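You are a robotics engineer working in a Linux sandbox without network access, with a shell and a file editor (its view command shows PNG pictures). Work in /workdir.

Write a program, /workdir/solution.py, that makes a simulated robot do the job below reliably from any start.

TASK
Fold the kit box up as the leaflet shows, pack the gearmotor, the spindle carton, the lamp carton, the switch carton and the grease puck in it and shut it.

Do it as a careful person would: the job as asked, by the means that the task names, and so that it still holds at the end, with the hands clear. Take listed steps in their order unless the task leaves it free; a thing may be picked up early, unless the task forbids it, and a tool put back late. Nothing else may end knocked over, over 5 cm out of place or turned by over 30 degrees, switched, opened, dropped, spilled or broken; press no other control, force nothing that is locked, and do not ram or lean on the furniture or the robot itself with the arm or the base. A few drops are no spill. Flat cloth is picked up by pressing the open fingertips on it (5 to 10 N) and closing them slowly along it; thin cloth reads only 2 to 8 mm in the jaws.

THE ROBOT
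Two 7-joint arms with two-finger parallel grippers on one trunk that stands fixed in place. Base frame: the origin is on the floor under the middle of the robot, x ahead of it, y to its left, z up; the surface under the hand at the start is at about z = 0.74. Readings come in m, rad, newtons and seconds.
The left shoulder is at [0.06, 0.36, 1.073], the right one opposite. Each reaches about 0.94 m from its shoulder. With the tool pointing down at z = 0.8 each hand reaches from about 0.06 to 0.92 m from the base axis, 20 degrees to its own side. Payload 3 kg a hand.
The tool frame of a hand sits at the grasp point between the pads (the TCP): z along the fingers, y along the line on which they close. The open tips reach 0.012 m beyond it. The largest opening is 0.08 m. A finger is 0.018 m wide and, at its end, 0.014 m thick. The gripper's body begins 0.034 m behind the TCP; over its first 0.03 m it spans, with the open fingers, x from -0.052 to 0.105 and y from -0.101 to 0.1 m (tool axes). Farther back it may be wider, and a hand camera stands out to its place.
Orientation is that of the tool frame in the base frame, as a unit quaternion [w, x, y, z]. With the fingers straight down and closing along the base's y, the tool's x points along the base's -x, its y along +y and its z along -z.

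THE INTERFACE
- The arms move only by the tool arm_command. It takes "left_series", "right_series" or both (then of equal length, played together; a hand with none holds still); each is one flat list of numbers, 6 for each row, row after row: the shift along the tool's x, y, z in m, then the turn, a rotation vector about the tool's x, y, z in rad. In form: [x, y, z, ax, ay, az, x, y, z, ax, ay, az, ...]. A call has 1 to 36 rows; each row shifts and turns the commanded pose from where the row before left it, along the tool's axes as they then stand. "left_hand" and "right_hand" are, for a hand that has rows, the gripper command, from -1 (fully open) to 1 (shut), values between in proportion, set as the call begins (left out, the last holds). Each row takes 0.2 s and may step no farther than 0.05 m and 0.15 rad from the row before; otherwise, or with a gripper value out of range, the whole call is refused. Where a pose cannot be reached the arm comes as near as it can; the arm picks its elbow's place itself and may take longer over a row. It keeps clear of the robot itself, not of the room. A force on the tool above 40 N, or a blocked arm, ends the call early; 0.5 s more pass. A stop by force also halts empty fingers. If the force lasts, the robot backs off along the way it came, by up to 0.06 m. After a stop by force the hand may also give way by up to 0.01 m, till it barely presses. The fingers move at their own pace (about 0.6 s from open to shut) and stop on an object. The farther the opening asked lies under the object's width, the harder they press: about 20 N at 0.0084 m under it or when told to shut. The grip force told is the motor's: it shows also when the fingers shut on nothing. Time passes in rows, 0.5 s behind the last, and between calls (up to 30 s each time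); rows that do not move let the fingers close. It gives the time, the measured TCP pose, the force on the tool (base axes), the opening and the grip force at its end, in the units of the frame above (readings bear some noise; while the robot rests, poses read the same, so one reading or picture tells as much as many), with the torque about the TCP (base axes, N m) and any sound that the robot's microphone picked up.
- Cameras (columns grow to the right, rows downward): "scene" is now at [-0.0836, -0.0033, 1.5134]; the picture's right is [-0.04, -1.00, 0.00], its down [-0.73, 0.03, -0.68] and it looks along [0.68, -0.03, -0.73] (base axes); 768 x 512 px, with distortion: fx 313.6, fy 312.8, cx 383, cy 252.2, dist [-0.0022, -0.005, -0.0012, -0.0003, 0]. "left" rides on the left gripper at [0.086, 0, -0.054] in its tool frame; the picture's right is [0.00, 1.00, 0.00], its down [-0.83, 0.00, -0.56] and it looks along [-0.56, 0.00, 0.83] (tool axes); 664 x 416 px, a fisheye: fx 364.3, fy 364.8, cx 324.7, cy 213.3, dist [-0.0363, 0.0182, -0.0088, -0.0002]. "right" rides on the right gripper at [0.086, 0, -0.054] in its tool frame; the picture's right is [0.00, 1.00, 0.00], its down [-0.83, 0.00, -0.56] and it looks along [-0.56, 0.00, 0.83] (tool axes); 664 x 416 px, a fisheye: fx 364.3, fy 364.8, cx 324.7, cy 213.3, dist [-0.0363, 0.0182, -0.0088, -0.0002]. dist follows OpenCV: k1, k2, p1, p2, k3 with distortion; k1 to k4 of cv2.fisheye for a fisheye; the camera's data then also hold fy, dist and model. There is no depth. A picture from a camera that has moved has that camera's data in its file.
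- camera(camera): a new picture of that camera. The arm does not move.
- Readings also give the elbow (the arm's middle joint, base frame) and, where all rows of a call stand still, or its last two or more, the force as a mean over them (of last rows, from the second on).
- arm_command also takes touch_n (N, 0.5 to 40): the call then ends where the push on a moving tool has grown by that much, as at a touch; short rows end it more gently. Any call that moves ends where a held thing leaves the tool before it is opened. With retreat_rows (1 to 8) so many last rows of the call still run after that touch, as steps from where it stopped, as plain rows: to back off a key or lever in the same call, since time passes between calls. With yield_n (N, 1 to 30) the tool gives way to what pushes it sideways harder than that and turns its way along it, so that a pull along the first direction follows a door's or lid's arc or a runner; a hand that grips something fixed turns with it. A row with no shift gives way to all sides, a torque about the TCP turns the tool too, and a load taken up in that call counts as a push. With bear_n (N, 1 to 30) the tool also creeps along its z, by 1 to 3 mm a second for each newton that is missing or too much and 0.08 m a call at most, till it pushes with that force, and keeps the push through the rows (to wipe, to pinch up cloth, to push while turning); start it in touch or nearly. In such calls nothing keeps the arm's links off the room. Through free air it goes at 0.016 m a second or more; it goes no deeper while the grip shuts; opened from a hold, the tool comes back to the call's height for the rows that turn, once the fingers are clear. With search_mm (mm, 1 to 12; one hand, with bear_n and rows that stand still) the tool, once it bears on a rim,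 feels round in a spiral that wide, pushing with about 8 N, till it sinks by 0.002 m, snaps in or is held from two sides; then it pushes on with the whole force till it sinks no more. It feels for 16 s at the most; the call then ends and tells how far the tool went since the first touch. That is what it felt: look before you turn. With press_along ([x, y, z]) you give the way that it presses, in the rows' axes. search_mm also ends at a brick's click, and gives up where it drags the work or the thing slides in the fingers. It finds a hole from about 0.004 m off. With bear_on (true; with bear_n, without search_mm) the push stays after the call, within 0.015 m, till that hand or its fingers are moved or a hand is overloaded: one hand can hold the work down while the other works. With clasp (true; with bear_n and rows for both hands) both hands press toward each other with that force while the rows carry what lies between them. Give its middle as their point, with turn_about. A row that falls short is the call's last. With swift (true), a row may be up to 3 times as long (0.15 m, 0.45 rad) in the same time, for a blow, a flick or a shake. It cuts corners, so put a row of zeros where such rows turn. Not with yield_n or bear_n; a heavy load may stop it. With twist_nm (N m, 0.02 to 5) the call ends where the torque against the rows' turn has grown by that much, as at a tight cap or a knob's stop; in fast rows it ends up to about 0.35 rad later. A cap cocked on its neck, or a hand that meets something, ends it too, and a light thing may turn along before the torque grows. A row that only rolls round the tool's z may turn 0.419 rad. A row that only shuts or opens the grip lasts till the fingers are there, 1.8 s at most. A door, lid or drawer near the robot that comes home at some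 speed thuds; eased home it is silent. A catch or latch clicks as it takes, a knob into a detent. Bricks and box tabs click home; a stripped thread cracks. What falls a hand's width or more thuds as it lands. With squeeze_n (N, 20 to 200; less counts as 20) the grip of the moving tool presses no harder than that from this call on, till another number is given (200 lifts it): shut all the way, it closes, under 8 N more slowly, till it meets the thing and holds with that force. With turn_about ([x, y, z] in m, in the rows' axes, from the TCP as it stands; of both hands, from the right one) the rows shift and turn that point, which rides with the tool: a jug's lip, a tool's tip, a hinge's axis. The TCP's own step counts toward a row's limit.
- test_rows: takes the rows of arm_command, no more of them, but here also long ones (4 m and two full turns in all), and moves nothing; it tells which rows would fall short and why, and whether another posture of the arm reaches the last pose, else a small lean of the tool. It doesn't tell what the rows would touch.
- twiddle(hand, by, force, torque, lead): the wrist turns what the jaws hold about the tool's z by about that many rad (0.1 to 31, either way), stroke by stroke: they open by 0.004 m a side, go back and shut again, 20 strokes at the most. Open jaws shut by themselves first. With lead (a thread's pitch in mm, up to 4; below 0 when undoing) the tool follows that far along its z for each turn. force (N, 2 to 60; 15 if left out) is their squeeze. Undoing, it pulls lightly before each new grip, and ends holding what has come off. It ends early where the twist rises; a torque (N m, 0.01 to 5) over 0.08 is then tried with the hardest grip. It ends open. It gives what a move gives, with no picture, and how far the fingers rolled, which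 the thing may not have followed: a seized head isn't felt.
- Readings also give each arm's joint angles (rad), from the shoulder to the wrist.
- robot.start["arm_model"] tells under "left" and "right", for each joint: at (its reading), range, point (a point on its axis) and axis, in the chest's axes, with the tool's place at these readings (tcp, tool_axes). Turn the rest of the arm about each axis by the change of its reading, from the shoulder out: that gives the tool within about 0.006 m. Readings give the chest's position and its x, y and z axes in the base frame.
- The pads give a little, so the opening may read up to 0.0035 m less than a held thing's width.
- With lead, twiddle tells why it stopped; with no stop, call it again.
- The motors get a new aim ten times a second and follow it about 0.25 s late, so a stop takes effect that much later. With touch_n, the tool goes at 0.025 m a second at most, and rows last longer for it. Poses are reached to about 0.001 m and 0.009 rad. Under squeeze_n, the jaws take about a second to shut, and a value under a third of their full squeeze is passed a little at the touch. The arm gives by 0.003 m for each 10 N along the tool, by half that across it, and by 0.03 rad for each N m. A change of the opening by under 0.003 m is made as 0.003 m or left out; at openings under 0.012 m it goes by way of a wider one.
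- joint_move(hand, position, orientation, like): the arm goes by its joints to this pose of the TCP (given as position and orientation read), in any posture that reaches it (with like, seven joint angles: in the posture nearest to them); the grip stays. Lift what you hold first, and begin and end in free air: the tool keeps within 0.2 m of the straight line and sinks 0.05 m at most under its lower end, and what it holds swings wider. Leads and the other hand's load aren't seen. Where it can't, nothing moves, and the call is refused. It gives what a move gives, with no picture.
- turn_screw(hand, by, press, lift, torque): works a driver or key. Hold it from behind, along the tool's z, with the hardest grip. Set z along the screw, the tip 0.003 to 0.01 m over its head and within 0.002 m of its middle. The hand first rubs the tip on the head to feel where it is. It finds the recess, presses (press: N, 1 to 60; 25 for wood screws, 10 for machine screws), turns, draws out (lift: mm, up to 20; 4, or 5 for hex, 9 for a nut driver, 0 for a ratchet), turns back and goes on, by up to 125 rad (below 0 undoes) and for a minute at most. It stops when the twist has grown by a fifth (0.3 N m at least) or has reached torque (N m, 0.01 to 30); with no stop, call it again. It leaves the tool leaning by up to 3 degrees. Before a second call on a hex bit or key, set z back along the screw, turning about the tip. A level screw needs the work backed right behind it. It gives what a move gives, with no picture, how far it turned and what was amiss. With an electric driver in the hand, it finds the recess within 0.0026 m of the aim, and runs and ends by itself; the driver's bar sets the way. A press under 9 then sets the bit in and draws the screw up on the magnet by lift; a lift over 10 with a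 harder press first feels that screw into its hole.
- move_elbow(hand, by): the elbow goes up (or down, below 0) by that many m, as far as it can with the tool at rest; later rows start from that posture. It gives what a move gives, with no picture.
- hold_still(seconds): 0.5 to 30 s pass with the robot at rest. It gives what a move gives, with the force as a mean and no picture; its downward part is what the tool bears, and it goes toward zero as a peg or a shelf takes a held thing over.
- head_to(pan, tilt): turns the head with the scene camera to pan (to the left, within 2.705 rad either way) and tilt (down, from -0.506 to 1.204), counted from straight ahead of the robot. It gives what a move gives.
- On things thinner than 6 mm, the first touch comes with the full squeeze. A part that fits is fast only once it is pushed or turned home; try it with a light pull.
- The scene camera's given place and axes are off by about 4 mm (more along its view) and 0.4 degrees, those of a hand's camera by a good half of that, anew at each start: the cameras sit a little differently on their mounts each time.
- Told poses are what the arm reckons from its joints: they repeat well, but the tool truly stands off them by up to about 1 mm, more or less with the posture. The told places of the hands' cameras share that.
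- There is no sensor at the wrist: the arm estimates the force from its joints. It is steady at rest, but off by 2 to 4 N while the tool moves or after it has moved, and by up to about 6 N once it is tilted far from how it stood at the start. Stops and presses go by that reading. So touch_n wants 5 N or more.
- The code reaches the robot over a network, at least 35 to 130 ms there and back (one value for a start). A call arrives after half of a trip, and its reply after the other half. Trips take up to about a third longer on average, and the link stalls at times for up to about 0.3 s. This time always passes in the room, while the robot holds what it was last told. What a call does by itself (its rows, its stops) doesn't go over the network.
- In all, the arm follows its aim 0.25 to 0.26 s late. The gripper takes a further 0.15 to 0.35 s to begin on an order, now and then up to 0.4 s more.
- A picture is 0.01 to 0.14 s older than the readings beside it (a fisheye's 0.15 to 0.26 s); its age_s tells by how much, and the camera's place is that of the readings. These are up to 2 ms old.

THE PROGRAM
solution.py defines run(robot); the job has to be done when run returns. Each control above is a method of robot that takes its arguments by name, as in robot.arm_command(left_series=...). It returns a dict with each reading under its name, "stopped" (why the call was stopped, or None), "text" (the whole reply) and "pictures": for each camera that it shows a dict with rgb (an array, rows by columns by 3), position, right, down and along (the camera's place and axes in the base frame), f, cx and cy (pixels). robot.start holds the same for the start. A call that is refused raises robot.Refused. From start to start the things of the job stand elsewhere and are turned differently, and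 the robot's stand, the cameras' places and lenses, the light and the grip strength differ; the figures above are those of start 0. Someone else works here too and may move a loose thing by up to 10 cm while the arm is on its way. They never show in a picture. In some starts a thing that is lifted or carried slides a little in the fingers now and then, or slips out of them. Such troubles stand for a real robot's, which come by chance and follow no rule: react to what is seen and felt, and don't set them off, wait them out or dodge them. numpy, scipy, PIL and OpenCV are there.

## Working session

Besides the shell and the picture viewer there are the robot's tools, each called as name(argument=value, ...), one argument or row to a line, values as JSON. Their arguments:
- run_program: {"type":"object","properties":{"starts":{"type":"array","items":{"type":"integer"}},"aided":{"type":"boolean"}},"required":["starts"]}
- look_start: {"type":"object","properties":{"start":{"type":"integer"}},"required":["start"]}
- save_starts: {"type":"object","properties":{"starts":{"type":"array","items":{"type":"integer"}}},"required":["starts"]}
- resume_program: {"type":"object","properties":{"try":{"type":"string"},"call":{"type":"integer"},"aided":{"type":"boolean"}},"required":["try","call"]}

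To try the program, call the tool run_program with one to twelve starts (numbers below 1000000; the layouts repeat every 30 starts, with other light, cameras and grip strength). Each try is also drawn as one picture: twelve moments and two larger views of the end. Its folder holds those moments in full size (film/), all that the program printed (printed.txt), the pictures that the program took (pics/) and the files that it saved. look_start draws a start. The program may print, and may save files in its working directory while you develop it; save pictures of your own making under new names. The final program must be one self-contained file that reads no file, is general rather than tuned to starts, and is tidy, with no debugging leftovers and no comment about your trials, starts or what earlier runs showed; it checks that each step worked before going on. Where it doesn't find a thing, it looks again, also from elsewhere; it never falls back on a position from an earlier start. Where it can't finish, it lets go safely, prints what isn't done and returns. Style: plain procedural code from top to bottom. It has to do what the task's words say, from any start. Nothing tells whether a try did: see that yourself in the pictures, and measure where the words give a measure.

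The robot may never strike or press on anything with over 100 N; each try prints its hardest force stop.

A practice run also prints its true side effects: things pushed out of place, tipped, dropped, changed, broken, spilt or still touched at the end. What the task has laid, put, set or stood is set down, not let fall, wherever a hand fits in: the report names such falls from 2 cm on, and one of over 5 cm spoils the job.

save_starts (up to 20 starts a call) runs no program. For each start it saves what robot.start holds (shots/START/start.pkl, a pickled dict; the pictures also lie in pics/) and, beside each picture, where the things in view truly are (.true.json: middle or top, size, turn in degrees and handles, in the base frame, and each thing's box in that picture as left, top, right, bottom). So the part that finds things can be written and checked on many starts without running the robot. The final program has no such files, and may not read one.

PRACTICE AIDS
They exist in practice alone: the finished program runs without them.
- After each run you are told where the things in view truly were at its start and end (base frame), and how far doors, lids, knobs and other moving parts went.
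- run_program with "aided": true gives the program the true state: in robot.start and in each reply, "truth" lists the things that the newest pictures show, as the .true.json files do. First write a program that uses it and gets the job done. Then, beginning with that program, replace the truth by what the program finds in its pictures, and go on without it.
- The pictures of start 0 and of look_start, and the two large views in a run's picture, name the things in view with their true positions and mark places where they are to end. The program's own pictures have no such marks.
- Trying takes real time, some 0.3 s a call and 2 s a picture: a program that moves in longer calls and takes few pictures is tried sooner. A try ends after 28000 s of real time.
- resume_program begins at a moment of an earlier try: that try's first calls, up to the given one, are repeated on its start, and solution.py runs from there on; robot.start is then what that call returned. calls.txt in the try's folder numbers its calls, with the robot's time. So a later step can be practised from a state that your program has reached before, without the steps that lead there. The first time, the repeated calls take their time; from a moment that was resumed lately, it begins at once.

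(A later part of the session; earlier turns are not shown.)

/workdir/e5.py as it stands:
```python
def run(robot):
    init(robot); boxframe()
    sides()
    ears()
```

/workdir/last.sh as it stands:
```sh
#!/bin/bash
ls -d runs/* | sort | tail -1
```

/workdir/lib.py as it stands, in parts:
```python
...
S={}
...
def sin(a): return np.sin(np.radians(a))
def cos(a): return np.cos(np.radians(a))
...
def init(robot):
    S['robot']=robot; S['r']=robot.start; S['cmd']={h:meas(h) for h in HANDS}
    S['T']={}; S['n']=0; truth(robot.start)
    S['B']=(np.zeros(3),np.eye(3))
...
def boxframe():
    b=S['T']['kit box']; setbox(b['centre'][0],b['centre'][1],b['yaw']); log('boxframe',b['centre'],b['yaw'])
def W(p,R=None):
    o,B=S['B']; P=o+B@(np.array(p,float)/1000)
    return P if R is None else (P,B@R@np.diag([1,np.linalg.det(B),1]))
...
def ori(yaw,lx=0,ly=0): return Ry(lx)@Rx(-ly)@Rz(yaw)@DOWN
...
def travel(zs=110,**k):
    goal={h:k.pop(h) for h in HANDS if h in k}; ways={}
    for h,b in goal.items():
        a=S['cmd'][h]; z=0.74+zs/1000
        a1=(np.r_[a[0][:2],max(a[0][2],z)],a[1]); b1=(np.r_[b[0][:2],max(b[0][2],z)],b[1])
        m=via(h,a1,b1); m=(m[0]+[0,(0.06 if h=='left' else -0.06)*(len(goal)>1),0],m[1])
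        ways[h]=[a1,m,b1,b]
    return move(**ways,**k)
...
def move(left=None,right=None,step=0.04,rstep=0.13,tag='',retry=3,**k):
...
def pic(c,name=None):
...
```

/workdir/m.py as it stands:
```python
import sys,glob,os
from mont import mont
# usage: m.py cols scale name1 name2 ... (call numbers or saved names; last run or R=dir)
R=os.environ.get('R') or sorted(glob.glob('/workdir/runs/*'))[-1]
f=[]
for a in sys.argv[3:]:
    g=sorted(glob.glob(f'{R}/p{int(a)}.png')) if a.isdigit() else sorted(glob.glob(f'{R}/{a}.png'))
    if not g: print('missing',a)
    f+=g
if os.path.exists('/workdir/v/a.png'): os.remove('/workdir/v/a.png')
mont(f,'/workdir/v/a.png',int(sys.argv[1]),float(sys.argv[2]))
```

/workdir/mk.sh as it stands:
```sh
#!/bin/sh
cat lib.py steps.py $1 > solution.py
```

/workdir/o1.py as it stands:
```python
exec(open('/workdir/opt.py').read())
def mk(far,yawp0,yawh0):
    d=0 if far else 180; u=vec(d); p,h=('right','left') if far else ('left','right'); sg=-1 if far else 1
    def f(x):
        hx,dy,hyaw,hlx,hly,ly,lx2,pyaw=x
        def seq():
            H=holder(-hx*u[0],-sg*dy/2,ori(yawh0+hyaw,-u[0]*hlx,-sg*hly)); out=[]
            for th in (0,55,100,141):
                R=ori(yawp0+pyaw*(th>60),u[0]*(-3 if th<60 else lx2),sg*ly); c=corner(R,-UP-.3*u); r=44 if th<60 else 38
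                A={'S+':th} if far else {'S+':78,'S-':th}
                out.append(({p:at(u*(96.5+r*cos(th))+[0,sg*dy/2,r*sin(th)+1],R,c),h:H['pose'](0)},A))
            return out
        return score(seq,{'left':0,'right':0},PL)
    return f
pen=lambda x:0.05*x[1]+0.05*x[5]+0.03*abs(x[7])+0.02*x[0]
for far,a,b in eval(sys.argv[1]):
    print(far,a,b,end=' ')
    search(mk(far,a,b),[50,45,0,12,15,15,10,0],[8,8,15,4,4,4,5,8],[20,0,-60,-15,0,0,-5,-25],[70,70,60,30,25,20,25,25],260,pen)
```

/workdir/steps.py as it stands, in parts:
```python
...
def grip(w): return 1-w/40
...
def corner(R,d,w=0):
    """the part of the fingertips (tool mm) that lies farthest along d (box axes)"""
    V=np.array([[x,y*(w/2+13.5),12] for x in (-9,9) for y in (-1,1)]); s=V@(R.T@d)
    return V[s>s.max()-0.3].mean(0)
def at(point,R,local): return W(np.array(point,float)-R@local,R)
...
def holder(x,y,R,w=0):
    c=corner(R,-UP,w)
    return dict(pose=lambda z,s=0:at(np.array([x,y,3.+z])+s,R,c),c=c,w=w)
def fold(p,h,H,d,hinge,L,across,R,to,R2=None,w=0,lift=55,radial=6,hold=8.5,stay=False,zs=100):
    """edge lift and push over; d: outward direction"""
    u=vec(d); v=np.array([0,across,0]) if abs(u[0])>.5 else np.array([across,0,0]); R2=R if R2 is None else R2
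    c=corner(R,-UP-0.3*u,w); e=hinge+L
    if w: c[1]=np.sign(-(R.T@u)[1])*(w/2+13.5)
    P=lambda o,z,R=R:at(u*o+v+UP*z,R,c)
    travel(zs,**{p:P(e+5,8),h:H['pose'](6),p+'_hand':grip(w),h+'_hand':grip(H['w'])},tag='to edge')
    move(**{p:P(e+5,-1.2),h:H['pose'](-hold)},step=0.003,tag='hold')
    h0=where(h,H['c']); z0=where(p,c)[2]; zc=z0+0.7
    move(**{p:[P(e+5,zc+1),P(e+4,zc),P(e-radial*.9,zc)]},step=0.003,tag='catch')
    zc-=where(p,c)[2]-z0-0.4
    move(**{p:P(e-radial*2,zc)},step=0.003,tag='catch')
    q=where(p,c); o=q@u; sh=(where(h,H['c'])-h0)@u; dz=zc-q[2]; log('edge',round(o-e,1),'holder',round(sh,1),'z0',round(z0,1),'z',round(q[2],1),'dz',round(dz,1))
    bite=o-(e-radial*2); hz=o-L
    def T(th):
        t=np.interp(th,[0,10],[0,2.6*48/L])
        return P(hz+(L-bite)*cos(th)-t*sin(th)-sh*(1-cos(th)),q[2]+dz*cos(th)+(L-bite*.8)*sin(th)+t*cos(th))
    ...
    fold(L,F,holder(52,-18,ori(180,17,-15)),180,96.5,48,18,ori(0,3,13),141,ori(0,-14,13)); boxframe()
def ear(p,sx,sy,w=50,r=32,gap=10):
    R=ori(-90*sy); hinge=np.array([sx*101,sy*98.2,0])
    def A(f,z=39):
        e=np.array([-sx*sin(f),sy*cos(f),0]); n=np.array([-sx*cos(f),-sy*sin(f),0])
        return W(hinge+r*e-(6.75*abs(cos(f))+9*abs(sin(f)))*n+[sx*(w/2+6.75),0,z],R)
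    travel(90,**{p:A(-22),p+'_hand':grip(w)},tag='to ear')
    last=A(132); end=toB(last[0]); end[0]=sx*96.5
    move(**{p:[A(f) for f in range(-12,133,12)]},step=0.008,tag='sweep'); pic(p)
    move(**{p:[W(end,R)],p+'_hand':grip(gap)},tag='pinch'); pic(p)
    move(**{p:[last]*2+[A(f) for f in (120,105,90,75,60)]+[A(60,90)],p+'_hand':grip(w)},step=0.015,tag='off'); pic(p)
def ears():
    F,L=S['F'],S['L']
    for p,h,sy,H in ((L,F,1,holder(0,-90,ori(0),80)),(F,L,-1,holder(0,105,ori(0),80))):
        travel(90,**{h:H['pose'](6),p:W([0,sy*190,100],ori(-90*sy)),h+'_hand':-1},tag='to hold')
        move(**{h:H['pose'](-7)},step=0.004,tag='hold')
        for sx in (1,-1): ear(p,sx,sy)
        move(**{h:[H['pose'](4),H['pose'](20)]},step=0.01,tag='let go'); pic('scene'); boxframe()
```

View /workdir/v/a.png

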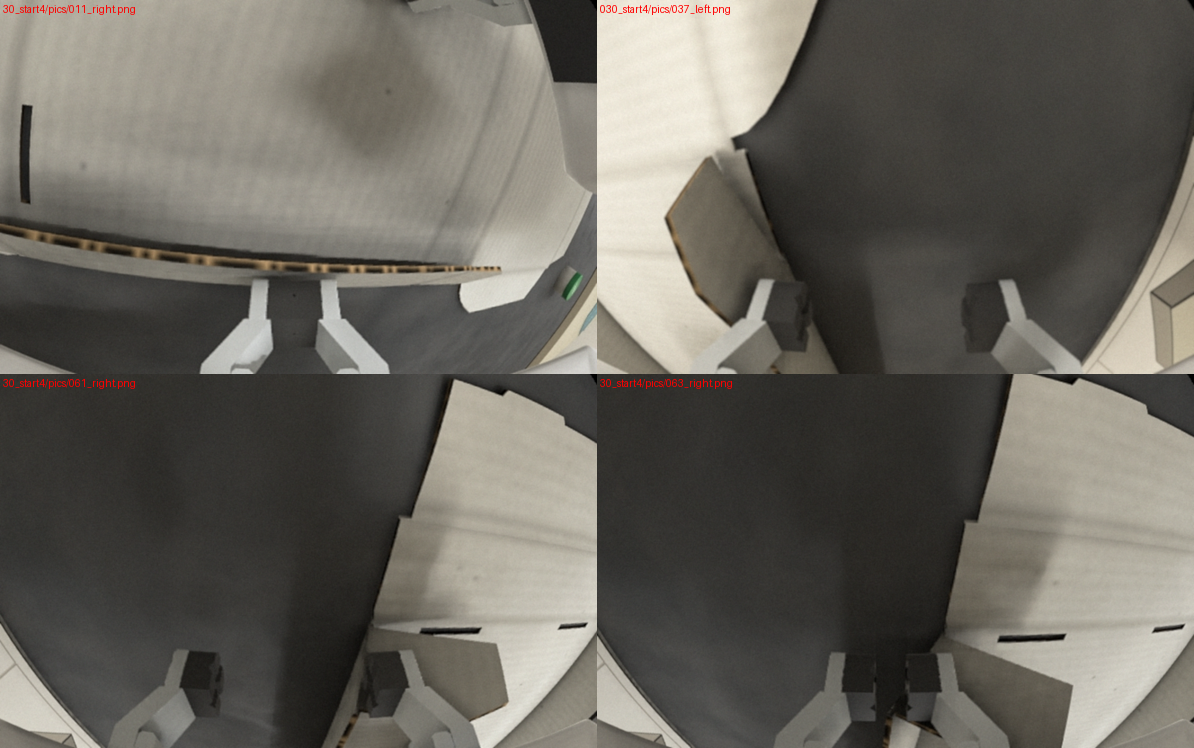

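```bash
cd /workdir
python3 - <<'EOF'
s=open('steps.py').read()
a=s.index('def ear('); b=s.index('def ears')
s=s[:a]+'''def ear(p,sx,sy,to=165):
    def A(f,up=0):
        lean=np.interp(f,[30,90,130],[24,8,0]); z=np.interp(f,[25,80],[11,27]); r=np.interp(f,[0,90,160],[36,38,32]); side=np.interp(f,[60,150],[82,72])
        R=ori(0,sx*lean,sy*np.interp(f,[0,60,130],[0,8,4]))
        e=np.array([-sx*sin(f),sy*cos(f),0]); n=np.array([-sx*cos(f),-sy*sin(f),0])
        c=np.array([0,0,12.]); reach=(R@(corner(R,n)-c))@n
        return at(np.array([sx*(96.5+z*cos(side)/sin(side)),sy*98.2,z+up])+r*e-(reach+0.5)*n,R,c)
    travel(90,**{p:A(-42),p+'_hand':1},tag='to ear')
    move(**{p:[A(f) for f in range(-30,46,15)]},step=0.008,tag='sweep'); pic(p)
    move(**{p:[A(f) for f in list(range(60,to,15))+[to]]},step=0.008,tag='sweep'); pic(p)
    move(**{p:[A(f) for f in (150,130,110,90,70)]+[A(70,50)]},step=0.015,tag='off'); pic(p)
'''+s[b:]
s=s.replace("hold=8.5","hold=11").replace(",141,",",148,").replace("W([0,sy*190,100],ori(-90*sy))","W([0,sy*190,100],ori(0))").replace("holder(0,-90,ori(0),80)","holder(0,-150,ori(0),80)").replace("holder(0,105,ori(0),80)","holder(0,160,ori(0),80)").replace("H['pose'](-7)","H['pose'](-9)")
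open('steps.py','w').write(s)
EOF
./mk.sh e5.py; python3 fake.py 4 -v | tail -20
```

```text
26 sweep aa 127 ha 107 hh 67 tab -32 lim 0 q6 32 err 153 BAD [0.5 1.7 0.1 0.1 0.1 2.1 0.5] [ 0.2  0.6  0.   2.3 -0.   0.3  0.2]
28 sweep aa 96 ha 75 hh 65 tab -52 lim 0 q6 32 err 216 BAD [ 0.5  1.7 -0.   0.1  0.1  2.1  0.7] [ 0.2  0.6  0.   2.3 -0.   0.3  0.2]
30 off aa 96 ha 75 hh 75 tab -51 lim 0 q6 32 err 218 BAD [0.4 1.7 0.  0.1 0.3 2.3 0.7] [ 0.2  0.6  0.   2.3 -0.   0.3  0.2]
32 to ear aa 64 ha 43 hh 102 tab -21 lim 0 q6 32 err 329 BAD [ 0.6  1.7 -0.2  0.1  0.   2.9  0.9] [ 0.2  0.6  0.   2.3 -0.   0.3  0.2]
33 sweep aa -17 ha -35 hh 115 tab -8 lim 0 q6 32 err 327 BAD [ 0.8  1.7 -0.   0.1 -0.4  2.7  0.4] [ 0.2  0.6  0.   2.3 -0.   0.3  0.2]
35 sweep aa -55 ha -51 hh 86 tab -27 lim 0 q6 32 err 252 BAD [ 1.   1.7  0.2  0.1 -0.4  2.6  0.5] [ 0.2  0.6  0.   2.3 -0.   0.3  0.2]
37 off aa -55 ha -45 hh 87 tab -26 lim 0 q6 32 err 246 BAD [ 0.9  1.7  0.1  0.1 -0.6  2.7  0.3] [ 0.2  0.6  0.   2.3 -0.   0.3  0.2]
39 let go aa -54 ha -30 hh 93 tab -5 lim 0 q6 32 err 0 BAD [ 0.9  1.7  0.1  0.1 -0.6  2.7  0.3] [ 0.2  0.5  0.   2.3 -0.   0.4  0.2]
41 to hold aa -4 ha -26 hh 93 tab -20 lim 0 q6 41 err 269 BAD [ 0.9  1.7  0.2  0.1 -0.6  2.5  0.2] [ 0.1  0.3  0.   2.3 -0.   0.5  0.1]
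42 hold aa 42 ha -27 hh 137 tab -22 lim 0 q6 49 err 267 BAD [ 0.9  1.7  0.2  0.1 -0.5  2.5  0.3] [ 0.1  0.3  0.   2.3 -0.   0.5  0.1]
43 to ear aa 47 ha -26 hh 139 tab -22 lim 0 q6 49 err 0 BAD [ 0.9  1.7  0.2  0.1 -0.5  2.5  0.3] [0.2 1.1 0.1 1.2 0.  1.3 0.1]
44 sweep aa 62 ha -17 hh 135 tab -22 lim 0 q6 104 err 0 BAD [ 0.9  1.7  0.2  0.1 -0.5  2.5  0.3] [0.1 0.8 0.1 1.6 0.1 1.  0.1]
46 sweep aa -14 ha -54 hh 66 tab -22 lim 0 q6 50 err 0 BAD [ 0.9  1.7  0.2  0.1 -0.5  2.5  0.3] [0.2 0.7 0.1 1.9 0.  0.5 0.2]
48 off aa -13 ha -55 hh 66 tab -22 lim 0 q6 51 err 0 BAD [ 0.9  1.7  0.2  0.1 -0.5  2.5  0.3] [0.1 0.6 0.1 1.8 0.1 0.9 0.1]
50 to ear aa -30 ha -61 hh 3 tab -22 lim 0 q6 6 err 0 BAD [ 0.9  1.7  0.2  0.1 -0.5  2.5  0.3] [ 0.9  0.6 -0.5  2.8 -0.1 -0.6  0.5]
51 sweep aa -34 ha -15 hh 4 tab -22 lim 0 q6 42 err 0 BAD [ 0.9  1.7  0.2  0.1 -0.5  2.5  0.3] [ 0.4  0.5 -0.3  2.7 -0.5 -0.4  0.6]
53 sweep aa -72 ha -48 hh -4 tab -22 lim 0 q6 0 err 0 BAD [ 0.9  1.7  0.2  0.1 -0.5  2.5  0.3] [-0.3  0.5  0.5  2.5 -0.6  0.3  0.7]
55 off aa -63 ha -64 hh 3 tab -22 lim 0 q6 1 err 0 BAD [ 0.9  1.7  0.2  0.1 -0.5  2.5  0.3] [-0.4  0.3  0.5  2.6 -0.8  0.   0.7]
57 let go aa -20 ha -69 hh 56 tab -22 lim 0 q6 1 err 258 BAD [ 0.8  1.7  0.2  0.1 -0.5  2.6  0.3] [-0.4  0.3  0.5  2.6 -0.8  0.   0.7]
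calls 58 time 106
```

```bash
cd /workdir; python3 - <<'EOF'
s=open('steps.py').read()
s=s.replace("lean=np.interp(f,[30,90,130],[24,8,0]); z=np.interp(f,[25,80],[11,27])","lean=np.interp(f,[30,90,130],[10,4,0]); z=np.interp(f,[30,80],[12,27])")
s=s.replace("sy*np.interp(f,[0,60,130],[0,8,4])","sy*np.interp(f,[0,60,130],[10,10,4])").replace("A(-42)","A(-35)").replace("range(-30,46,15)","range(-15,46,15)")
open('steps.py','w').write(s)
EOF
./mk.sh e5.py; python3 fake.py 4
```

```text
calls 58 time 106
```

run_program(
  starts=[4],
  aided=true,
)

```text
start 4: the program ran to its end; ended at 116 s after 58 calls; force stops 0; side effects: none; picture: runs/031_start4/film.png
truly, at the start (base frame, m): kit box middle [0.568, -0.111, 0.741], turned 3.0 degrees; gearmotor middle [0.458, 0.394, 0.756], turned -148.0 degrees; kit box inside top [0.568, -0.11, 0.743], turned 3.0 degrees; spindle carton middle [0.526, -0.386, 0.757], turned -97.0 degrees; lamp carton middle [0.575, -0.473, 0.756], turned -122.0 degrees; switch carton middle [0.801, -0.406, 0.751], turned 125.0 degrees; grease puck middle [0.662, 0.34, 0.755], turned 50.0 degrees; kit box left front ear middle [0.453, -0.244, 0.741], turned to -0.0 degrees (shut 90.0, open 0.0); kit box inner wall middle [0.576, -0.291, 0.741], turned to 0.0 degrees (shut 90.0, open 0.0); kit box wall top middle [0.575, -0.264, 0.741], turned to 0.0 degrees (shut 90.0, open 0.0); kit box front wall middle [0.574, -0.237, 0.741], turned to -0.0 degrees (shut 90.0, open 0.0); kit box left back ear middle [0.441, 0.008, 0.741], turned to 0.0 degrees (shut 90.0, open 0.0); kit box left lid wing middle [0.445, 0.133, 0.741], turned to 0.0 degrees (shut 90.0, open 0.0); kit box left side middle [0.447, -0.117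, 0.741], turned to 0.0 degrees (shut 90.0, open 0.0); kit box back wall middle [0.562, 0.014, 0.741], turned to -0.0 degrees (shut 90.0, open 0.0); kit box lid middle [0.556, 0.135, 0.741], turned to 0.0 degrees (shut 90.0, open 0.0)
truly, at the end (base frame, m): kit box middle [0.57, -0.114, 0.741], turned 1.0 degrees; gearmotor middle [0.458, 0.394, 0.756], turned -148.0 degrees; kit box inside top [0.57, -0.112, 0.743], turned 1.0 degrees; spindle carton middle [0.526, -0.386, 0.757], turned -97.0 degrees; lamp carton middle [0.575, -0.473, 0.756], turned -122.0 degrees; switch carton middle [0.801, -0.406, 0.751], turned 125.0 degrees; grease puck middle [0.662, 0.34, 0.755], turned 50.0 degrees; kit box back wall middle [0.567, 0.012, 0.741], turned to 0.0 degrees (shut 90.0, open 0.0); kit box left front ear middle [0.491, -0.215, 0.776], turned to 86.1 degrees (shut 90.0, open 0.0); kit box lid middle [0.564, 0.133, 0.741], turned to -0.0 degrees (shut 90.0, open 0.0); kit box right back ear middle [0.65, -0.011, 0.775], turned to 85.2 degrees (shut 90.0, open 0.0); kit box left back ear middle [0.484, -0.015, 0.775], turned to 84.9 degrees (shut 90.0, open 0.0); kit box front wall middle [0.572, -0.239, 0.742], turned to 0.0 degrees (shut 90.0, open 0.0); kit box wall top middle [0.573, -0.267, 0.742], turned to -0.1 degrees (shut 90.0, open 0.0); kit box inner wall middle [0.574, -0.294, 0.742], turned to 0.0 degrees (shut 90.0, open 0.0); kit box left side middle [0.462, -0.116, 0.763], turned to 63.2 degrees (shut 90.0, open 0.0)
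truly, parts that move: kit box left front ear turns from 90 (shut) to 0 (open) degrees: -0 at the start, -6.2 to 165.4 on the way, 86.1 at the end; kit box inner wall turns from 90 (shut) to 0 (open) degrees: 0 at the start, 0 to 0 on the way, 0 at the end; kit box wall top turns from 90 (shut) to 0 (open) degrees: 0 at the start, -0.1 to 0 on the way, -0.1 at the end; kit box front wall turns from 90 (shut) to 0 (open) degrees: -0 at the start, -0 to 0.6 on the way, 0 at the end; kit box left back ear turns from 90 (shut) to 0 (open) degrees: 0 at the start, -6.2 to 164.1 on the way, 84.9 at the end; kit box left lid wing turns from 90 (shut) to 0 (open) degrees: 0 at the start, 0 to 0 on the way, 0 at the end; kit box left side turns from 90 (shut) to 0 (open) degrees: 0 at the start, 0 to 138.1 on the way, 63.2 at the end; kit box back wall turns from 90 (shut) to 0 (open) degrees: -0 at the start, -0.9 to 0.7 on the way, 0 at the end
```

```bash
cd /workdir; cut -c1-200 $(./last.sh)/log.txt | grep -v "to e\|let go\|back t\|off t\|to hold"
```

```text
boxframe [0.568, -0.111, 0.741] 3.0
[2] hold t=6.0 l: p=[-48.2  23.2  17.4] e=[ 0.3 -0.8 10.7] a=0.2 F=[-3  6 20] w=0.0 r: p=[157.8  -5.1  15.3] e=[0.1 0.  1. ] a=0.1 F=[2 1 2] w=0.0 
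[3] catch t=7.8 r: p=[151.3  -6.3  18.1] e=[ 4.  -1.3  2.1] a=0.7 F=[13  2 -1] w=0.0 
[4] catch t=9.0 r: p=[147.6  -8.6  17.7] e=[ 6.9 -3.6  4. ] a=1.0 F=[19 -2  0] w=0.0 
edge -4.9 holder -2.4 z0 -0.2 z 2.0 dz -3.8
[5] lift t=12.6 r: p=[126.1  -8.4  55.3] e=[ 3.9 -3.3  3.8] a=0.7 F=[10  0  4] w=0.0 
[6] pic right: RS=57 box [-4.2 -2.8  1. ] yaw 2.0 tilt 0
[7] over t=19.3 r: p=[73.  -3.3 41.3] e=[ 4.  -0.4  5.9] a=0.6 F=[6 0 8] w=0.0 
[8] pic right: RS=139, RBE=-8, RFE=-8 box [-3.2 -2.8  1. ] yaw 2.0 tilt 0
[11] pic right: RS=72, RBE=-1, RFE=-1 box [-3.2 -2.8  1. ] yaw 2.0 tilt 0
boxframe [0.565, -0.114, 0.741] 2.0
[13] hold t=32.3 l: p=[-158.4    7.3   15.4] e=[-0.7 -0.2  1.4] a=0.3 F=[1 0 1] w=0.0 r: p=[48.1 -8.5 16.4] e=[ 0.3 -0.4  7.3] a=0.4 F=[-8 -1 19] w=0.0 
[14] catch t=34.3 l: p=[-150.4    6.6   16.1] e=[-3. -1. -0.] a=0.2 F=[-6  1  0] w=0.0 
[15] catch t=35.5 l: p=[-146.8    6.4   16.2] e=[-6.  -1.1  0.3] a=0.6 F=[-14   3   5] w=0.0 
edge -5.9 holder -4.2 z0 0.3 z 1.0 dz -0.3
[16] lift t=39.0 l: p=[-127.1    6.9   52.8] e=[-4.6 -0.6 -0. ] a=0.5 F=[-10   3   2] w=0.0 
[17] pic left: LS=51, RS=72, RFE=-1, RBE=-1 box [ 7.  -0.2  1. ] yaw 2.0 tilt 0
[18] over t=45.5 l: p=[-75.    5.5  39. ] e=[-0.4 -2.   5.8] a=0.2 F=[-4  2 10] w=0.0 
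[19] pic left: LS=138, RS=72, LBE=-6, RFE=-1, LFE=-6, RBE=-1 box [ 5.  -0.2  1. ] yaw 2.0 tilt 0
[22] pic left: LS=71, RS=72, LBE=-1, RFE=-1, LFE=-1, RBE=-1 box [3.  0.9 2. ] yaw 1.0 tilt 0
boxframe [0.568, -0.113, 0.742] 1.0
[24] hold t=58.4 r: p=[  -0.1 -150.5   15.1] e=[-0.1 -0.5  9.1] a=0.5 F=[-8  0 26] w=79.9 
[26] sweep t=63.4 l: p=[ 85.1 137.   29.1] e=[-0.6 -0.7  0.9] a=0.2 F=[ 1  2 -1] w=0.0 
[27] pic left: RBE=44, FW=0, BW=-1, RFE=-1, LFE=-1, RS=87 box [0. 0. 2.] yaw 1.0 tilt 0
[28] sweep t=67.8 l: p=[83.8 70.6 39.9] e=[-0.9 -0.8  0.9] a=0.2 F=[ 0  1 -1] w=0.0 
[29] pic left: RBE=163, RS=64, LFE=-1, RFE=-1, LS=71 box [0. 0. 2.] yaw 1.0 tilt 0
[31] pic left: RBE=85, LFE=-1, RFE=-1, RS=64 box [0. 0. 1.] yaw 1.0 tilt 0
[33] sweep t=76.1 l: p=[-86.2 136.9  28.9] e=[-0.5 -0.8  0.7] a=0.2 F=[-2  0 -2] w=0.0 
[34] pic left: LBE=43, BW=-1, LFE=-1, RFE=-1, LS=87 box [ 1. -0.  2.] yaw 1.0 tilt 0
[35] sweep t=80.2 l: p=[-85.2  70.7  39.7] e=[-0.4 -0.7  0.7] a=0.1 F=[ 1  1 -1] w=0.0 
[36] pic left: LBE=164, LS=63, LFE=-1, RFE=-1, RBE=85 box [ 1. -0.  1.] yaw 1.0 tilt 0
[38] pic left: LBE=85, LFE=-1, RFE=-1, LS=63 box [ 1. -0.  1.] yaw 1.0 tilt 0
[40] pic scene: LBE=85, LFE=-1, RFE=-1, LS=63 box [ 1. -0.  1.] yaw 1.0 tilt 0
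boxframe [0.569, -0.113, 0.741] 1.0
[42] hold t=89.1 l: p=[  0.6 158.5  15. ] e=[ 0.6 -1.5  9. ] a=0.3 F=[-5  4 19] w=79.9 
[44] sweep t=94.5 r: p=[  85.4 -138.3   28.2] e=[-0.3 -0.6  0. ] a=0.3 F=[2 0 0] w=0.0 
[45] pic right: RFE=46, RBE=85, LBE=85, RS=88 box [0. 0. 2.] yaw 1.0 tilt 0
[46] sweep t=98.7 r: p=[ 84.5 -71.6  38.7] e=[-0.3 -0.2 -0.3] a=0.2 F=[0 1 1] w=0.0 
[47] pic right: RFE=163, RS=65, RBE=85, LBE=85 box [0. 0. 1.] yaw 1.0 tilt 0
[49] pic right: RFE=84, RBE=85, LBE=85 box [0. 0. 1.] yaw 1.0 tilt 0
[51] sweep t=107.2 r: p=[ -85.8 -138.3   27.5] e=[-0.1 -0.6 -0.7] a=0.2 F=[1 0 1] w=0.0 
[52] pic right: LFE=43, BW=1, LBE=85, RBE=85, LS=87 box [ 1. -1.  3.] yaw 1.0 tilt 1
[53] sweep t=111.3 r: p=[-85.1 -71.9  38.8] e=[-0.3 -0.5 -0.2] a=0.5 F=[3 0 1] w=0.0 
[54] pic right: LFE=165, LS=63, RBE=85, LBE=85 box [ 1. -1.  1.] yaw 1.0 tilt 0
[56] pic right: LFE=86, RBE=85, LBE=85 box [ 1. -1.  1.] yaw 1.0 tilt 0
[58] pic scene: LFE=86, RBE=85, LBE=85, LS=63 box [ 1. -1.  1.] yaw 1.0 tilt 0
boxframe [0.57, -0.114, 0.741] 1.0
```

```bash
cd /workdir
python3 - <<'EOF'
s=open('steps.py').read()
s=s.replace("""    hz-=sh
""","""    hz-=sh
    if to is None:
        move(**{p:[P(hz+(L+12)*cos(lift),(L+12)*sin(lift)),P(hz+L+8,(L+4)*sin(lift))]},step=0.015,tag='back')
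        move(**{h:[H['pose'](4),H['pose'](20)]},step=0.01,tag='let go'); pic(p); return
""")
s+='''
def front():
    F,L=S['F'],S['L']
    fold(F,L,holder(0,0,ori(0,0,8)),-90,101.5,102.2,0,ori(0,0,3),None,lift=60,radial=4); boxframe()
def roll(w=44):
    F,L=S['F'],S['L']
    H=holder(0,95,ori(-90))
    def A(q,n,lean):
        R=ori(0,0,-lean); V=np.array([[0,w/2,12],[0,w/2+13.5,12]]); s=V@(R.T@n); c=V.mean(0)
        return at(q-(s.max()-s.mean())*n,R,c)
    def U(th):
        e=np.array([0,-cos(th),sin(th)]); n=np.array([0,sin(th),cos(th)]); R=ori(0,0,-15)
        q=np.array([0,-101.5,1.5])+1.5*n+(102*e-10*np.array([0,-sin(15),cos(15)]) if th<75 else 92*e)
        return at(q,R,np.array([0,w/2+13.5,12]))
    def V(ps):
        e=np.array([0,sin(ps),cos(ps)]); n=np.array([0,cos(ps),-sin(ps)])
        q=np.array([0,-101.5+6.9*sin(ps/2),49.6+6.9*cos(ps/2)])+np.interp(ps,[0,50,100],[38,33,27])*e+2*n
        return A(q,n,np.interp(ps,[70,125],[15,6]))
    travel(110,**{L:H['pose'](22),F:U(18),L+'_hand':1,F+'_hand':grip(w)},tag='to roll')
    move(**{L:H['pose'](-10)},step=0.004,tag='hold'); pic(F); pic(L)
    move(**{F:[U(a) for a in range(25,91,5)]},step=0.01,tag='up'); pic(F)
    for a,b in ((10,41),(50,71),(80,101),(110,121)):
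        move(**{F:[V(p) for p in range(a,b,10)]},step=0.006,tag='roll'); pic(F)
    move(**{F:W([0,-98,34],ori(0))},step=0.005,tag='down'); pic(F)
    move(**{F:W([0,-98,34],ori(0)),F+'_hand':1},tag='pinch'); pic(F)
    move(**{F:[W([0,-98,34],ori(0))]*3+[W([0,-98,90],ori(0))],F+'_hand':grip(30)},step=0.02,tag='open'); pic(F)
    move(**{L:[H['pose'](4),H['pose'](80)]},step=0.01,tag='let go'); pic(F); pic(L); pic('scene')
'''
open('steps.py','w').write(s)
EOF
cat > e5.py <<'EOF'
def run(robot):
    init(robot); pic('scene'); boxframe()
    front()
    roll()
EOF
./mk.sh e5.py; python3 fake.py 4
```

```text
4 catch aa 59 ha 64 hh 3 tab 33 lim 76 q6 32 err 0 BAD
5 catch aa 55 ha 60 hh -1 tab 33 lim 76 q6 32 err 0 BAD
6 lift aa 41 ha 15 hh -7 tab 33 lim 72 q6 32 err 0 BAD
calls 34 time 37
```

resume_program(
  try="031_start4",
  call=57,
  aided=true,
)

```text
start 4: the program ran to its end; ended at 172 s after 41 calls; force stops 9, the hardest at 40 N; side effects: none; picture: runs/032_start4/film.png
truly, at the start (base frame, m): kit box middle [0.568, -0.111, 0.741], turned 3.0 degrees; gearmotor middle [0.458, 0.394, 0.756], turned -148.0 degrees; kit box inside top [0.568, -0.11, 0.743], turned 3.0 degrees; spindle carton middle [0.526, -0.386, 0.757], turned -97.0 degrees; lamp carton middle [0.575, -0.473, 0.756], turned -122.0 degrees; switch carton middle [0.801, -0.406, 0.751], turned 125.0 degrees; grease puck middle [0.662, 0.34, 0.755], turned 50.0 degrees; kit box left front ear middle [0.453, -0.244, 0.741], turned to -0.0 degrees (shut 90.0, open 0.0); kit box inner wall middle [0.576, -0.291, 0.741], turned to 0.0 degrees (shut 90.0, open 0.0); kit box wall top middle [0.575, -0.264, 0.741], turned to 0.0 degrees (shut 90.0, open 0.0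); kit box front wall middle [0.574, -0.237, 0.741], turned to -0.0 degrees (shut 90.0, open 0.0); kit box left back ear middle [0.441, 0.008, 0.741], turned to 0.0 degrees (shut 90.0, open 0.0); kit box left lid wing middle [0.445, 0.133, 0.741], turned to 0.0 degrees (shut 90.0, open 0.0); kit box left side middle [0.447, -0.117, 0.741], turned to 0.0 degrees (shut 90.0, open 0.0); kit box back wall middle [0.562, 0.014, 0.741], turned to -0.0 degrees (shut 90.0, open 0.0); kit box lid middle [0.556, 0.135, 0.741], turned to 0.0 degrees (shut 90.0, open 0.0)
truly, at the end (base frame, m): kit box middle [0.576, -0.11, 0.741], turned 2.0 degrees; gearmotor middle [0.458, 0.394, 0.756], turned -148.0 degrees; kit box inside top [0.575, -0.108, 0.743], turned 2.0 degrees; spindle carton middle [0.526, -0.386, 0.757], turned -97.0 degrees; lamp carton middle [0.575, -0.473, 0.756], turned -122.0 degrees; switch carton middle [0.801, -0.406, 0.751], turned 125.0 degrees; grease puck middle [0.662, 0.34, 0.755], turned 50.0 degrees; kit box front wall middle [0.579, -0.235, 0.742], turned to 0.2 degrees (shut 90.0, open 0.0); kit box right front ear middle [0.658, -0.209, 0.775], turned to 83.9 degrees (shut 90.0, open 0.0); kit box left front ear middle [0.497, -0.212, 0.776], turned to 85.9 degrees (shut 90.0, open 0.0); kit box back wall middle [0.572, 0.016, 0.742], turned to 0.4 degrees (shut 90.0, open 0.0); kit box left back ear middle [0.49, -0.011, 0.775], turned to 84.9 degrees (shut 90.0, open 0.0); kit box wall top middle [0.58, -0.263, 0.742], turned to -0.0 degrees (shut 90.0, open 0.0); kit box right back ear middle [0.654, -0.006, 0.774], turned to 83.4 degrees (shut 90.0, open 0.0); kit box inner wall middle [0.58, -0.29, 0.742], turned to 0.1 degrees (shut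 90.0, open 0.0); kit box right side middle [0.682, -0.107, 0.764], turned to 66.3 degrees (shut 90.0, open 0.0)
truly, parts that move: kit box left front ear turns from 90 (shut) to 0 (open) degrees: -0 at the start, -6.2 to 165.4 on the way, 85.9 at the end; kit box inner wall turns from 90 (shut) to 0 (open) degrees: 0 at the start, 0 to 0.1 on the way, 0.1 at the end; kit box wall top turns from 90 (shut) to 0 (open) degrees: 0 at the start, -0.1 to 0 on the way, -0 at the end; kit box front wall turns from 90 (shut) to 0 (open) degrees: -0 at the start, -0 to 0.6 on the way, 0.2 at the end; kit box left back ear turns from 90 (shut) to 0 (open) degrees: 0 at the start, -6.2 to 164.1 on the way, 84.9 at the end; kit box left lid wing turns from 90 (shut) to 0 (open) degrees: 0 at the start, 0 to 0 on the way, 0 at the end; kit box left side turns from 90 (shut) to 0 (open) degrees: 0 at the start, 0 to 138.1 on the way, 65.6 at the end; kit box back wall turns from 90 (shut) to 0 (open) degrees: -0 at the start, -0.9 to 0.7 on the way, 0.4 at the end
```

```bash
cd /workdir; cut -c1-200 $(./last.sh)/log.txt | grep -v "to e\|let go\|back t\|off t\|to hold"
```

```text
[1] pic scene: LFE=86, RBE=85, LBE=85, LS=63 box [ 570. -114.  741.] yaw 1.0 tilt 0
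boxframe [0.57, -0.114, 0.741] 1.0
[3] hold t=121.2 l: p=[ -0.3 -12.   15.5] e=[-0.3 -0.3  9.7] a=0.3 F=[-3  3 15] w=0.0 r: p=[   0.5 -220.6   12.8] e=[0.5 0.9 1.3] a=0.4 F=[0 1 4] w=0.0 
[4] catch t=123.0 r: p=[   0.2 -215.7   13.9] e=[ 0.2 -2.8  0.4] a=0.4 F=[ 1 -8  0] w=0.0 
[5] catch t=124.0 r: p=[   0.6 -213.6   13.7] e=[ 0.6 -5.1  0.8] a=0.5 F=[  1 -12   3] w=0.0 
edge -2.8 holder -0.6 z0 0.1 z 0.9 dz -0.8
[6] lift t=125.7 r: p=[  -0.3 -209.6   37.9] e=[ -0.3 -50.3 -60.9] a=0.3 F=[ 1 -1  1] w=0.0 STOP stopped in row 6 (left hand): the force on the tool passed its limit at 40 N (the readings 
[7] lift t=127.2 l: p=[  2.6 -10.2  16.2] e=[ 2.6  1.5 10.4] a=1.0 F=[2 0 4] w=0.0 r: p=[   0.  -206.2   43.4] e=[  0.  -46.9 -55.4] a=0.6 F=[1 1 2] w=0.0 STOP stopped in row 5 (left hand): the force 
[8] lift t=128.5 l: p=[  2.9 -10.2  17.3] e=[ 2.9  1.5 11.5] a=1.9 F=[0 0 4] w=0.0 r: p=[  -0.9 -204.4   48.7] e=[ -0.9 -45.1 -50.1] a=0.4 F=[0 0 1] w=0.0 STOP stopped in row 4 (left hand): the force 
[9] lift t=129.9 l: p=[  3.2 -10.4  17.6] e=[ 3.2  1.3 11.8] a=2.5 F=[-1  0  4] w=0.0 r: p=[  -0.7 -204.    50. ] e=[ -0.7 -44.7 -48.8] a=0.7 F=[2 1 3] w=0.0 STOP stopped in row 4 (left hand): the for
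[10] pic right: LS=63, RS=64, LFE=86, RFE=84, LBE=85 box [4.1 4.9 1. ] yaw 1.0 tilt 0
[16] pic right: LS=63, RS=64, LFE=86, RFE=84, LBE=85 box [5.1 4.9 2. ] yaw 2.0 tilt 0
boxframe [0.575, -0.109, 0.742] 2.0
[17] to roll t=138.4 l: p=[ -2.7 -10.   65.7] e=[  -2.7 -105.    28.7] a=90.5 F=[0 1 0] w=0.0 r: p=[  -7.8 -201.8   93.6] e=[-7.8 31.  66.4] a=14.6 F=[3 1 2] w=23.1 STOP stopped in row 2 (right hand):
[18] to roll t=145.6 l: p=[-0.6 94.8 36.8] e=[-0.6 -0.2 -0.2] a=0.4 F=[1 0 0] w=0.0 r: p=[  -0.3 -235.1   26.7] e=[-0.3 -2.3 -0.5] a=0.9 F=[0 0 1] w=43.9 
[19] hold t=147.9 l: p=[ 2.6 92.1 23.9] e=[ 2.6 -2.9 18.9] a=0.6 F=[-3  4 38] w=0.0 
[20] pic right: RBE=89, LBE=89, RS=63, LS=66, RFE=84 box [0. 0. 1.] yaw 2.0 tilt 0
[21] pic left: RBE=89, LBE=89, RS=63, LS=66, RFE=84 box [0. 0. 1.] yaw 2.0 tilt 0
[22] up t=152.1 r: p=[  -0.6 -139.    95.1] e=[-0.6 -1.6 -0.8] a=0.9 F=[ 2 -1  0] w=43.9 
[23] pic right: RBE=89, LBE=89, LFE=86, RFE=84, RS=63 box [-0. -1.  1.] yaw 2.0 tilt 0
[24] roll t=154.8 r: p=[   0.1 -111.8   86. ] e=[ 0.1 -2.2 -1.5] a=0.8 F=[1 1 2] w=43.9 
[25] pic right: RBE=89, LBE=90, LFE=86, RFE=84, RS=63 box [-0. -1.  1.] yaw 2.0 tilt 0
[26] roll t=157.0 r: p=[  -0.2 -101.6   66.3] e=[-0.2 -2.4 -2.2] a=0.7 F=[3 2 2] w=43.9 
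[27] pic right: RBE=89, LBE=90, LFE=86, RFE=84, RS=63, LS=66 box [-0. -1.  1.] yaw 2.0 tilt 0
[28] roll t=158.7 r: p=[  -0.3 -102.2   54.4] e=[-0.3 -2.2 -2. ] a=0.8 F=[2 1 1] w=43.9 
[29] pic right: LFE=86, RBE=89, RFE=84, LBE=90, RS=63, LS=66 box [-0. -1.  1.] yaw 2.0 tilt 0
[30] roll t=160.0 r: p=[  -0.3 -103.5   48.1] e=[-0.3 -2.4 -1.7] a=1.0 F=[3 2 0] w=43.9 
[31] pic right: LFE=86, RBE=89, RFE=84, LBE=90, RS=64, LS=66 box [-0. -1.  1.] yaw 2.0 tilt 0
[32] down t=161.9 r: p=[  -0.5 -100.4   31.9] e=[-0.5 -2.4 -2.1] a=1.0 F=[0 1 0] w=43.9 
[33] pic right: LFE=86, RFE=84, RBE=89, LBE=90, RS=64 box [-0. -1.  1.] yaw 2.0 tilt 0
[34] pinch t=164.3 r: p=[  -0.3 -100.6   31.8] e=[-0.3 -2.6 -2.2] a=1.0 F=[ 1 -1  2] w=0.0 
[35] pic right: LFE=86, RFE=84, RBE=89, LBE=90, RS=64 box [-0. -1.  1.] yaw 2.0 tilt 0
[36] open t=167.7 r: p=[  0.8 -99.6  87.8] e=[ 0.8 -1.6 -2.2] a=1.0 F=[2 0 2] w=30.0 
[37] pic right: BW=0, RBE=89, LBE=90, LFE=86, RFE=84, RS=64 box [ 1. -1.  1.] yaw 2.0 tilt 0
[39] pic right: RFE=84, LFE=86, LBE=85, RBE=83, RS=66 box [ 1. -1.  1.] yaw 2.0 tilt 0
[40] pic left: RFE=84, LFE=86, LBE=85, RBE=83, RS=66 box [ 1. -1.  1.] yaw 2.0 tilt 0
[41] pic scene: RFE=84, LFE=86, LBE=85, RBE=83, RS=66 box [ 1. -1.  1.] yaw 2.0 tilt 0
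```

```bash
cd /workdir
python3 - <<'EOF'
s=open('steps.py').read()
s=s.replace("-90,101.5,102.2,0,ori(0,0,3),None","-90,101.5,102.2,0,ori(90,0,3),None").replace("holder(0,0,ori(0,0,8))","holder(0,15,ori(0,0,10))")
s=s.replace("H=holder(0,95,ori(-90))","H=holder(0,165,ori(0),80)").replace("L+'_hand':1,F+'_hand':grip(w)","L+'_hand':-1,F+'_hand':grip(w)").replace("H['pose'](22)","H['pose'](6)")
s=s.replace("move(**{L:H['pose'](-10)},step=0.004,tag='hold'); pic(F); pic(L)","move(**{L:H['pose'](-9)},step=0.004,tag='hold')")
open('steps.py','w').write(s)
EOF
./mk.sh e5.py; python3 fake.py 4
```

```text
calls 32 time 37
```

resume_program(
  try="031_start4",
  call=57,
  aided=true,
)

```text
start 4: the program ran to its end; ended at 160 s after 32 calls; force stops 0; side effects: none; picture: runs/033_start4/film.png
truly, at the start (base frame, m): kit box middle [0.568, -0.111, 0.741], turned 3.0 degrees; gearmotor middle [0.458, 0.394, 0.756], turned -148.0 degrees; kit box inside top [0.568, -0.11, 0.743], turned 3.0 degrees; spindle carton middle [0.526, -0.386, 0.757], turned -97.0 degrees; lamp carton middle [0.575, -0.473, 0.756], turned -122.0 degrees; switch carton middle [0.801, -0.406, 0.751], turned 125.0 degrees; grease puck middle [0.662, 0.34, 0.755], turned 50.0 degrees; kit box left front ear middle [0.453, -0.244, 0.741], turned to -0.0 degrees (shut 90.0, open 0.0); kit box inner wall middle [0.576, -0.291, 0.741], turned to 0.0 degrees (shut 90.0, open 0.0); kit box wall top middle [0.575, -0.264, 0.741], turned to 0.0 degrees (shut 90.0, open 0.0); kit box front wall middle [0.574, -0.237, 0.741], turned to -0.0 degrees (shut 90.0, open 0.0); kit box left back ear middle [0.441, 0.008, 0.741], turned to 0.0 degrees (shut 90.0, open 0.0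); kit box left lid wing middle [0.445, 0.133, 0.741], turned to 0.0 degrees (shut 90.0, open 0.0); kit box left side middle [0.447, -0.117, 0.741], turned to 0.0 degrees (shut 90.0, open 0.0); kit box back wall middle [0.562, 0.014, 0.741], turned to -0.0 degrees (shut 90.0, open 0.0); kit box lid middle [0.556, 0.135, 0.741], turned to 0.0 degrees (shut 90.0, open 0.0)
truly, at the end (base frame, m): kit box middle [0.571, -0.113, 0.741], turned 1.0 degrees; gearmotor middle [0.458, 0.394, 0.756], turned -148.0 degrees; kit box inside top [0.571, -0.111, 0.743], turned 1.0 degrees; spindle carton middle [0.526, -0.386, 0.757], turned -97.0 degrees; lamp carton middle [0.575, -0.473, 0.756], turned -122.0 degrees; switch carton middle [0.801, -0.406, 0.751], turned 125.0 degrees; grease puck middle [0.662, 0.34, 0.755], turned 50.0 degrees; kit box front wall middle [0.573, -0.239, 0.743], turned to 2.7 degrees (shut 90.0, open 0.0); kit box left front ear middle [0.492, -0.215, 0.776], turned to 86.1 degrees (shut 90.0, open 0.0); kit box right front ear middle [0.654, -0.212, 0.776], turned to 84.0 degrees (shut 90.0, open 0.0); kit box back wall middle [0.568, 0.013, 0.742], turned to 0.0 degrees (shut 90.0, open 0.0); kit box wall top middle [0.574, -0.266, 0.744], turned to -1.5 degrees (shut 90.0, open 0.0); kit box inner wall middle [0.575, -0.293, 0.744], turned to -1.3 degrees (shut 90.0, open 0.0); kit box left back ear middle [0.486, -0.014, 0.775], turned to 84.8 degrees (shut 90.0, open 0.0); kit box right back ear middle [0.651, -0.011, 0.775], turned to 85.1 degrees (shut 90.0, open 0.0); kit box lid middle [0.566, 0.133, 0.742], turned to -0.0 degrees (shut 90.0, open 0.0)
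truly, parts that move: kit box left front ear turns from 90 (shut) to 0 (open) degrees: -0 at the start, -0 to 86.1 on the way, 86.1 at the end; kit box inner wall turns from 90 (shut) to 0 (open) degrees: 0 at the start, -1.4 to 0 on the way, -1.3 at the end; kit box wall top turns from 90 (shut) to 0 (open) degrees: 0 at the start, -1.6 to 0 on the way, -1.5 at the end; kit box front wall turns from 90 (shut) to 0 (open) degrees: -0 at the start, -0 to 2.7 on the way, 2.7 at the end; kit box left back ear turns from 90 (shut) to 0 (open) degrees: 0 at the start, 0 to 84.9 on the way, 84.8 at the end; kit box left lid wing turns from 90 (shut) to 0 (open) degrees: 0 at the start, 0 to 0.1 on the way, 0.1 at the end; kit box left side turns from 90 (shut) to 0 (open) degrees: 0 at the start, 0 to 63.2 on the way, 63.2 at the end; kit box back wall turns from 90 (shut) to 0 (open) degrees: -0 at the start, -0 to 0.1 on the way, 0 at the end
```

```bash
cd /workdir; cut -c1-200 $(./last.sh)/log.txt | grep -v "to e\|let go\|back t\|off t\|to hold"
```

```text
[1] pic scene: LFE=86, RBE=85, LBE=85, LS=63 box [ 570. -114.  741.] yaw 1.0 tilt 0
boxframe [0.57, -0.114, 0.741] 1.0
[3] hold t=122.6 l: p=[ 0.1  3.4 15.6] e=[ 0.1 -0.4  9.4] a=0.7 F=[-3  1 16] w=0.0 r: p=[   0.5 -216.6   12.5] e=[0.5 0.4 1.2] a=0.3 F=[ 3 -2  3] w=0.0 
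[4] catch t=124.3 r: p=[   0.2 -211.3   13.5] e=[ 0.2 -2.9  0.3] a=0.1 F=[ 1 -5  3] w=0.0 
[5] catch t=125.3 r: p=[   0.6 -209.3   13.4] e=[ 0.6 -5.3  0.8] a=0.2 F=[  2 -13   3] w=0.0 
edge -2.7 holder -1.0 z0 0.1 z 0.9 dz -0.8
[6] lift t=128.6 r: p=[   0.  -154.4   98.8] e=[0.  0.6 0.4] a=0.2 F=[ 0 -1  2] w=0.0 
[7] pic right: WT=-2, IW=-1, FW=2, RS=64, LS=63, LFE=86, RFE=84, RBE=85 box [1. 2. 1.] yaw 1.0 tilt 0
[10] pic right: LS=63, IW=-1, RS=64, WT=-2, LBE=85, RBE=85, LFE=86, RFE=84 box [0. 2. 2.] yaw 1.0 tilt 0
boxframe [0.57, -0.112, 0.742] 1.0
[11] to roll t=136.9 l: p=[  0.2 164.7  21.7] e=[ 0.2 -0.3  0.7] a=0.3 F=[0 0 0] w=79.9 r: p=[   0.7 -231.8   27.9] e=[0.7 1.  0.7] a=0.3 F=[0 3 1] w=44.2 
[12] hold t=138.4 l: p=[  0.9 164.9  14.9] e=[ 0.9 -0.1  8.9] a=0.4 F=[-7  5 20] w=79.9 
[13] up t=142.1 r: p=[  -0.5 -136.7   97. ] e=[-0.5  0.7  1.1] a=0.4 F=[1 0 0] w=44.2 
[14] pic right: FW=3, WT=-2, IW=-1, LFE=86, RBE=85, LBE=85, RFE=84 box [ 1. -1.  1.] yaw 1.0 tilt 0
[15] roll t=144.6 r: p=[  -0.3 -109.2   87.8] e=[-0.3  0.4  0.3] a=0.4 F=[ 1 -1 -1] w=44.2 
[16] pic right: FW=3, LFE=86, WT=-2, RFE=84, RBE=85, LBE=85, IW=-1 box [ 1. -1.  1.] yaw 1.0 tilt 0
[17] roll t=146.8 r: p=[ -0.3 -98.4  69. ] e=[-0.3  0.8  0.5] a=0.4 F=[2 0 2] w=44.2 
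[18] pic right: FW=3, LFE=86, WT=-2, RFE=84, IW=-1, RBE=85, LBE=85 box [ 1. -1.  1.] yaw 1.0 tilt 0
[19] roll t=148.4 r: p=[ -0.3 -99.   57.4] e=[-0.3  1.   1. ] a=0.3 F=[3 0 0] w=44.2 
[20] pic right: FW=3, WT=-2, LFE=86, RFE=84, IW=-1, RBE=85, LBE=85 box [ 1. -1.  1.] yaw 1.0 tilt 0
[21] roll t=149.7 r: p=[  -0.2 -100.8   50.7] e=[-0.2  0.3  0.9] a=0.4 F=[2 1 1] w=44.2 
[22] pic right: FW=3, WT=-2, LFE=86, RFE=84, IW=-1, RBE=85, LBE=85 box [ 1. -1.  1.] yaw 1.0 tilt 0
[23] down t=151.5 r: p=[ -0.1 -97.9  34.8] e=[-0.1  0.1  0.8] a=0.2 F=[0 1 1] w=44.2 
[24] pic right: FW=3, WT=-2, LFE=86, RFE=84, IW=-1, RBE=85, LBE=85 box [ 1. -1.  1.] yaw 1.0 tilt 0
[25] pinch t=153.6 r: p=[ -0.3 -97.8  35.4] e=[-0.3  0.2  1.4] a=0.3 F=[0 3 2] w=0.0 
[26] pic right: FW=3, WT=-2, LFE=86, RFE=84, IW=-1, RBE=85, LBE=85 box [ 1. -1.  1.] yaw 1.0 tilt 0
[27] open t=156.4 r: p=[  0.1 -97.2  90.9] e=[0.1 0.8 0.9] a=0.4 F=[0 3 1] w=30.0 
[28] pic right: FW=3, LFE=86, RFE=84, WT=-2, RBE=85, LBE=85, IW=-1 box [ 1. -1.  1.] yaw 1.0 tilt 0
[30] pic right: FW=3, LFE=86, RFE=84, WT=-2, IW=-1, LBE=85, RBE=85 box [ 1. -1.  1.] yaw 1.0 tilt 0
[31] pic left: FW=3, LFE=86, RFE=84, WT=-2, IW=-1, LBE=85, RBE=85 box [ 1. -1.  1.] yaw 1.0 tilt 0
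[32] pic scene: FW=3, LFE=86, RFE=84, WT=-2, IW=-1, LBE=85, RBE=85 box [ 1. -1.  1.] yaw 1.0 tilt 0
```

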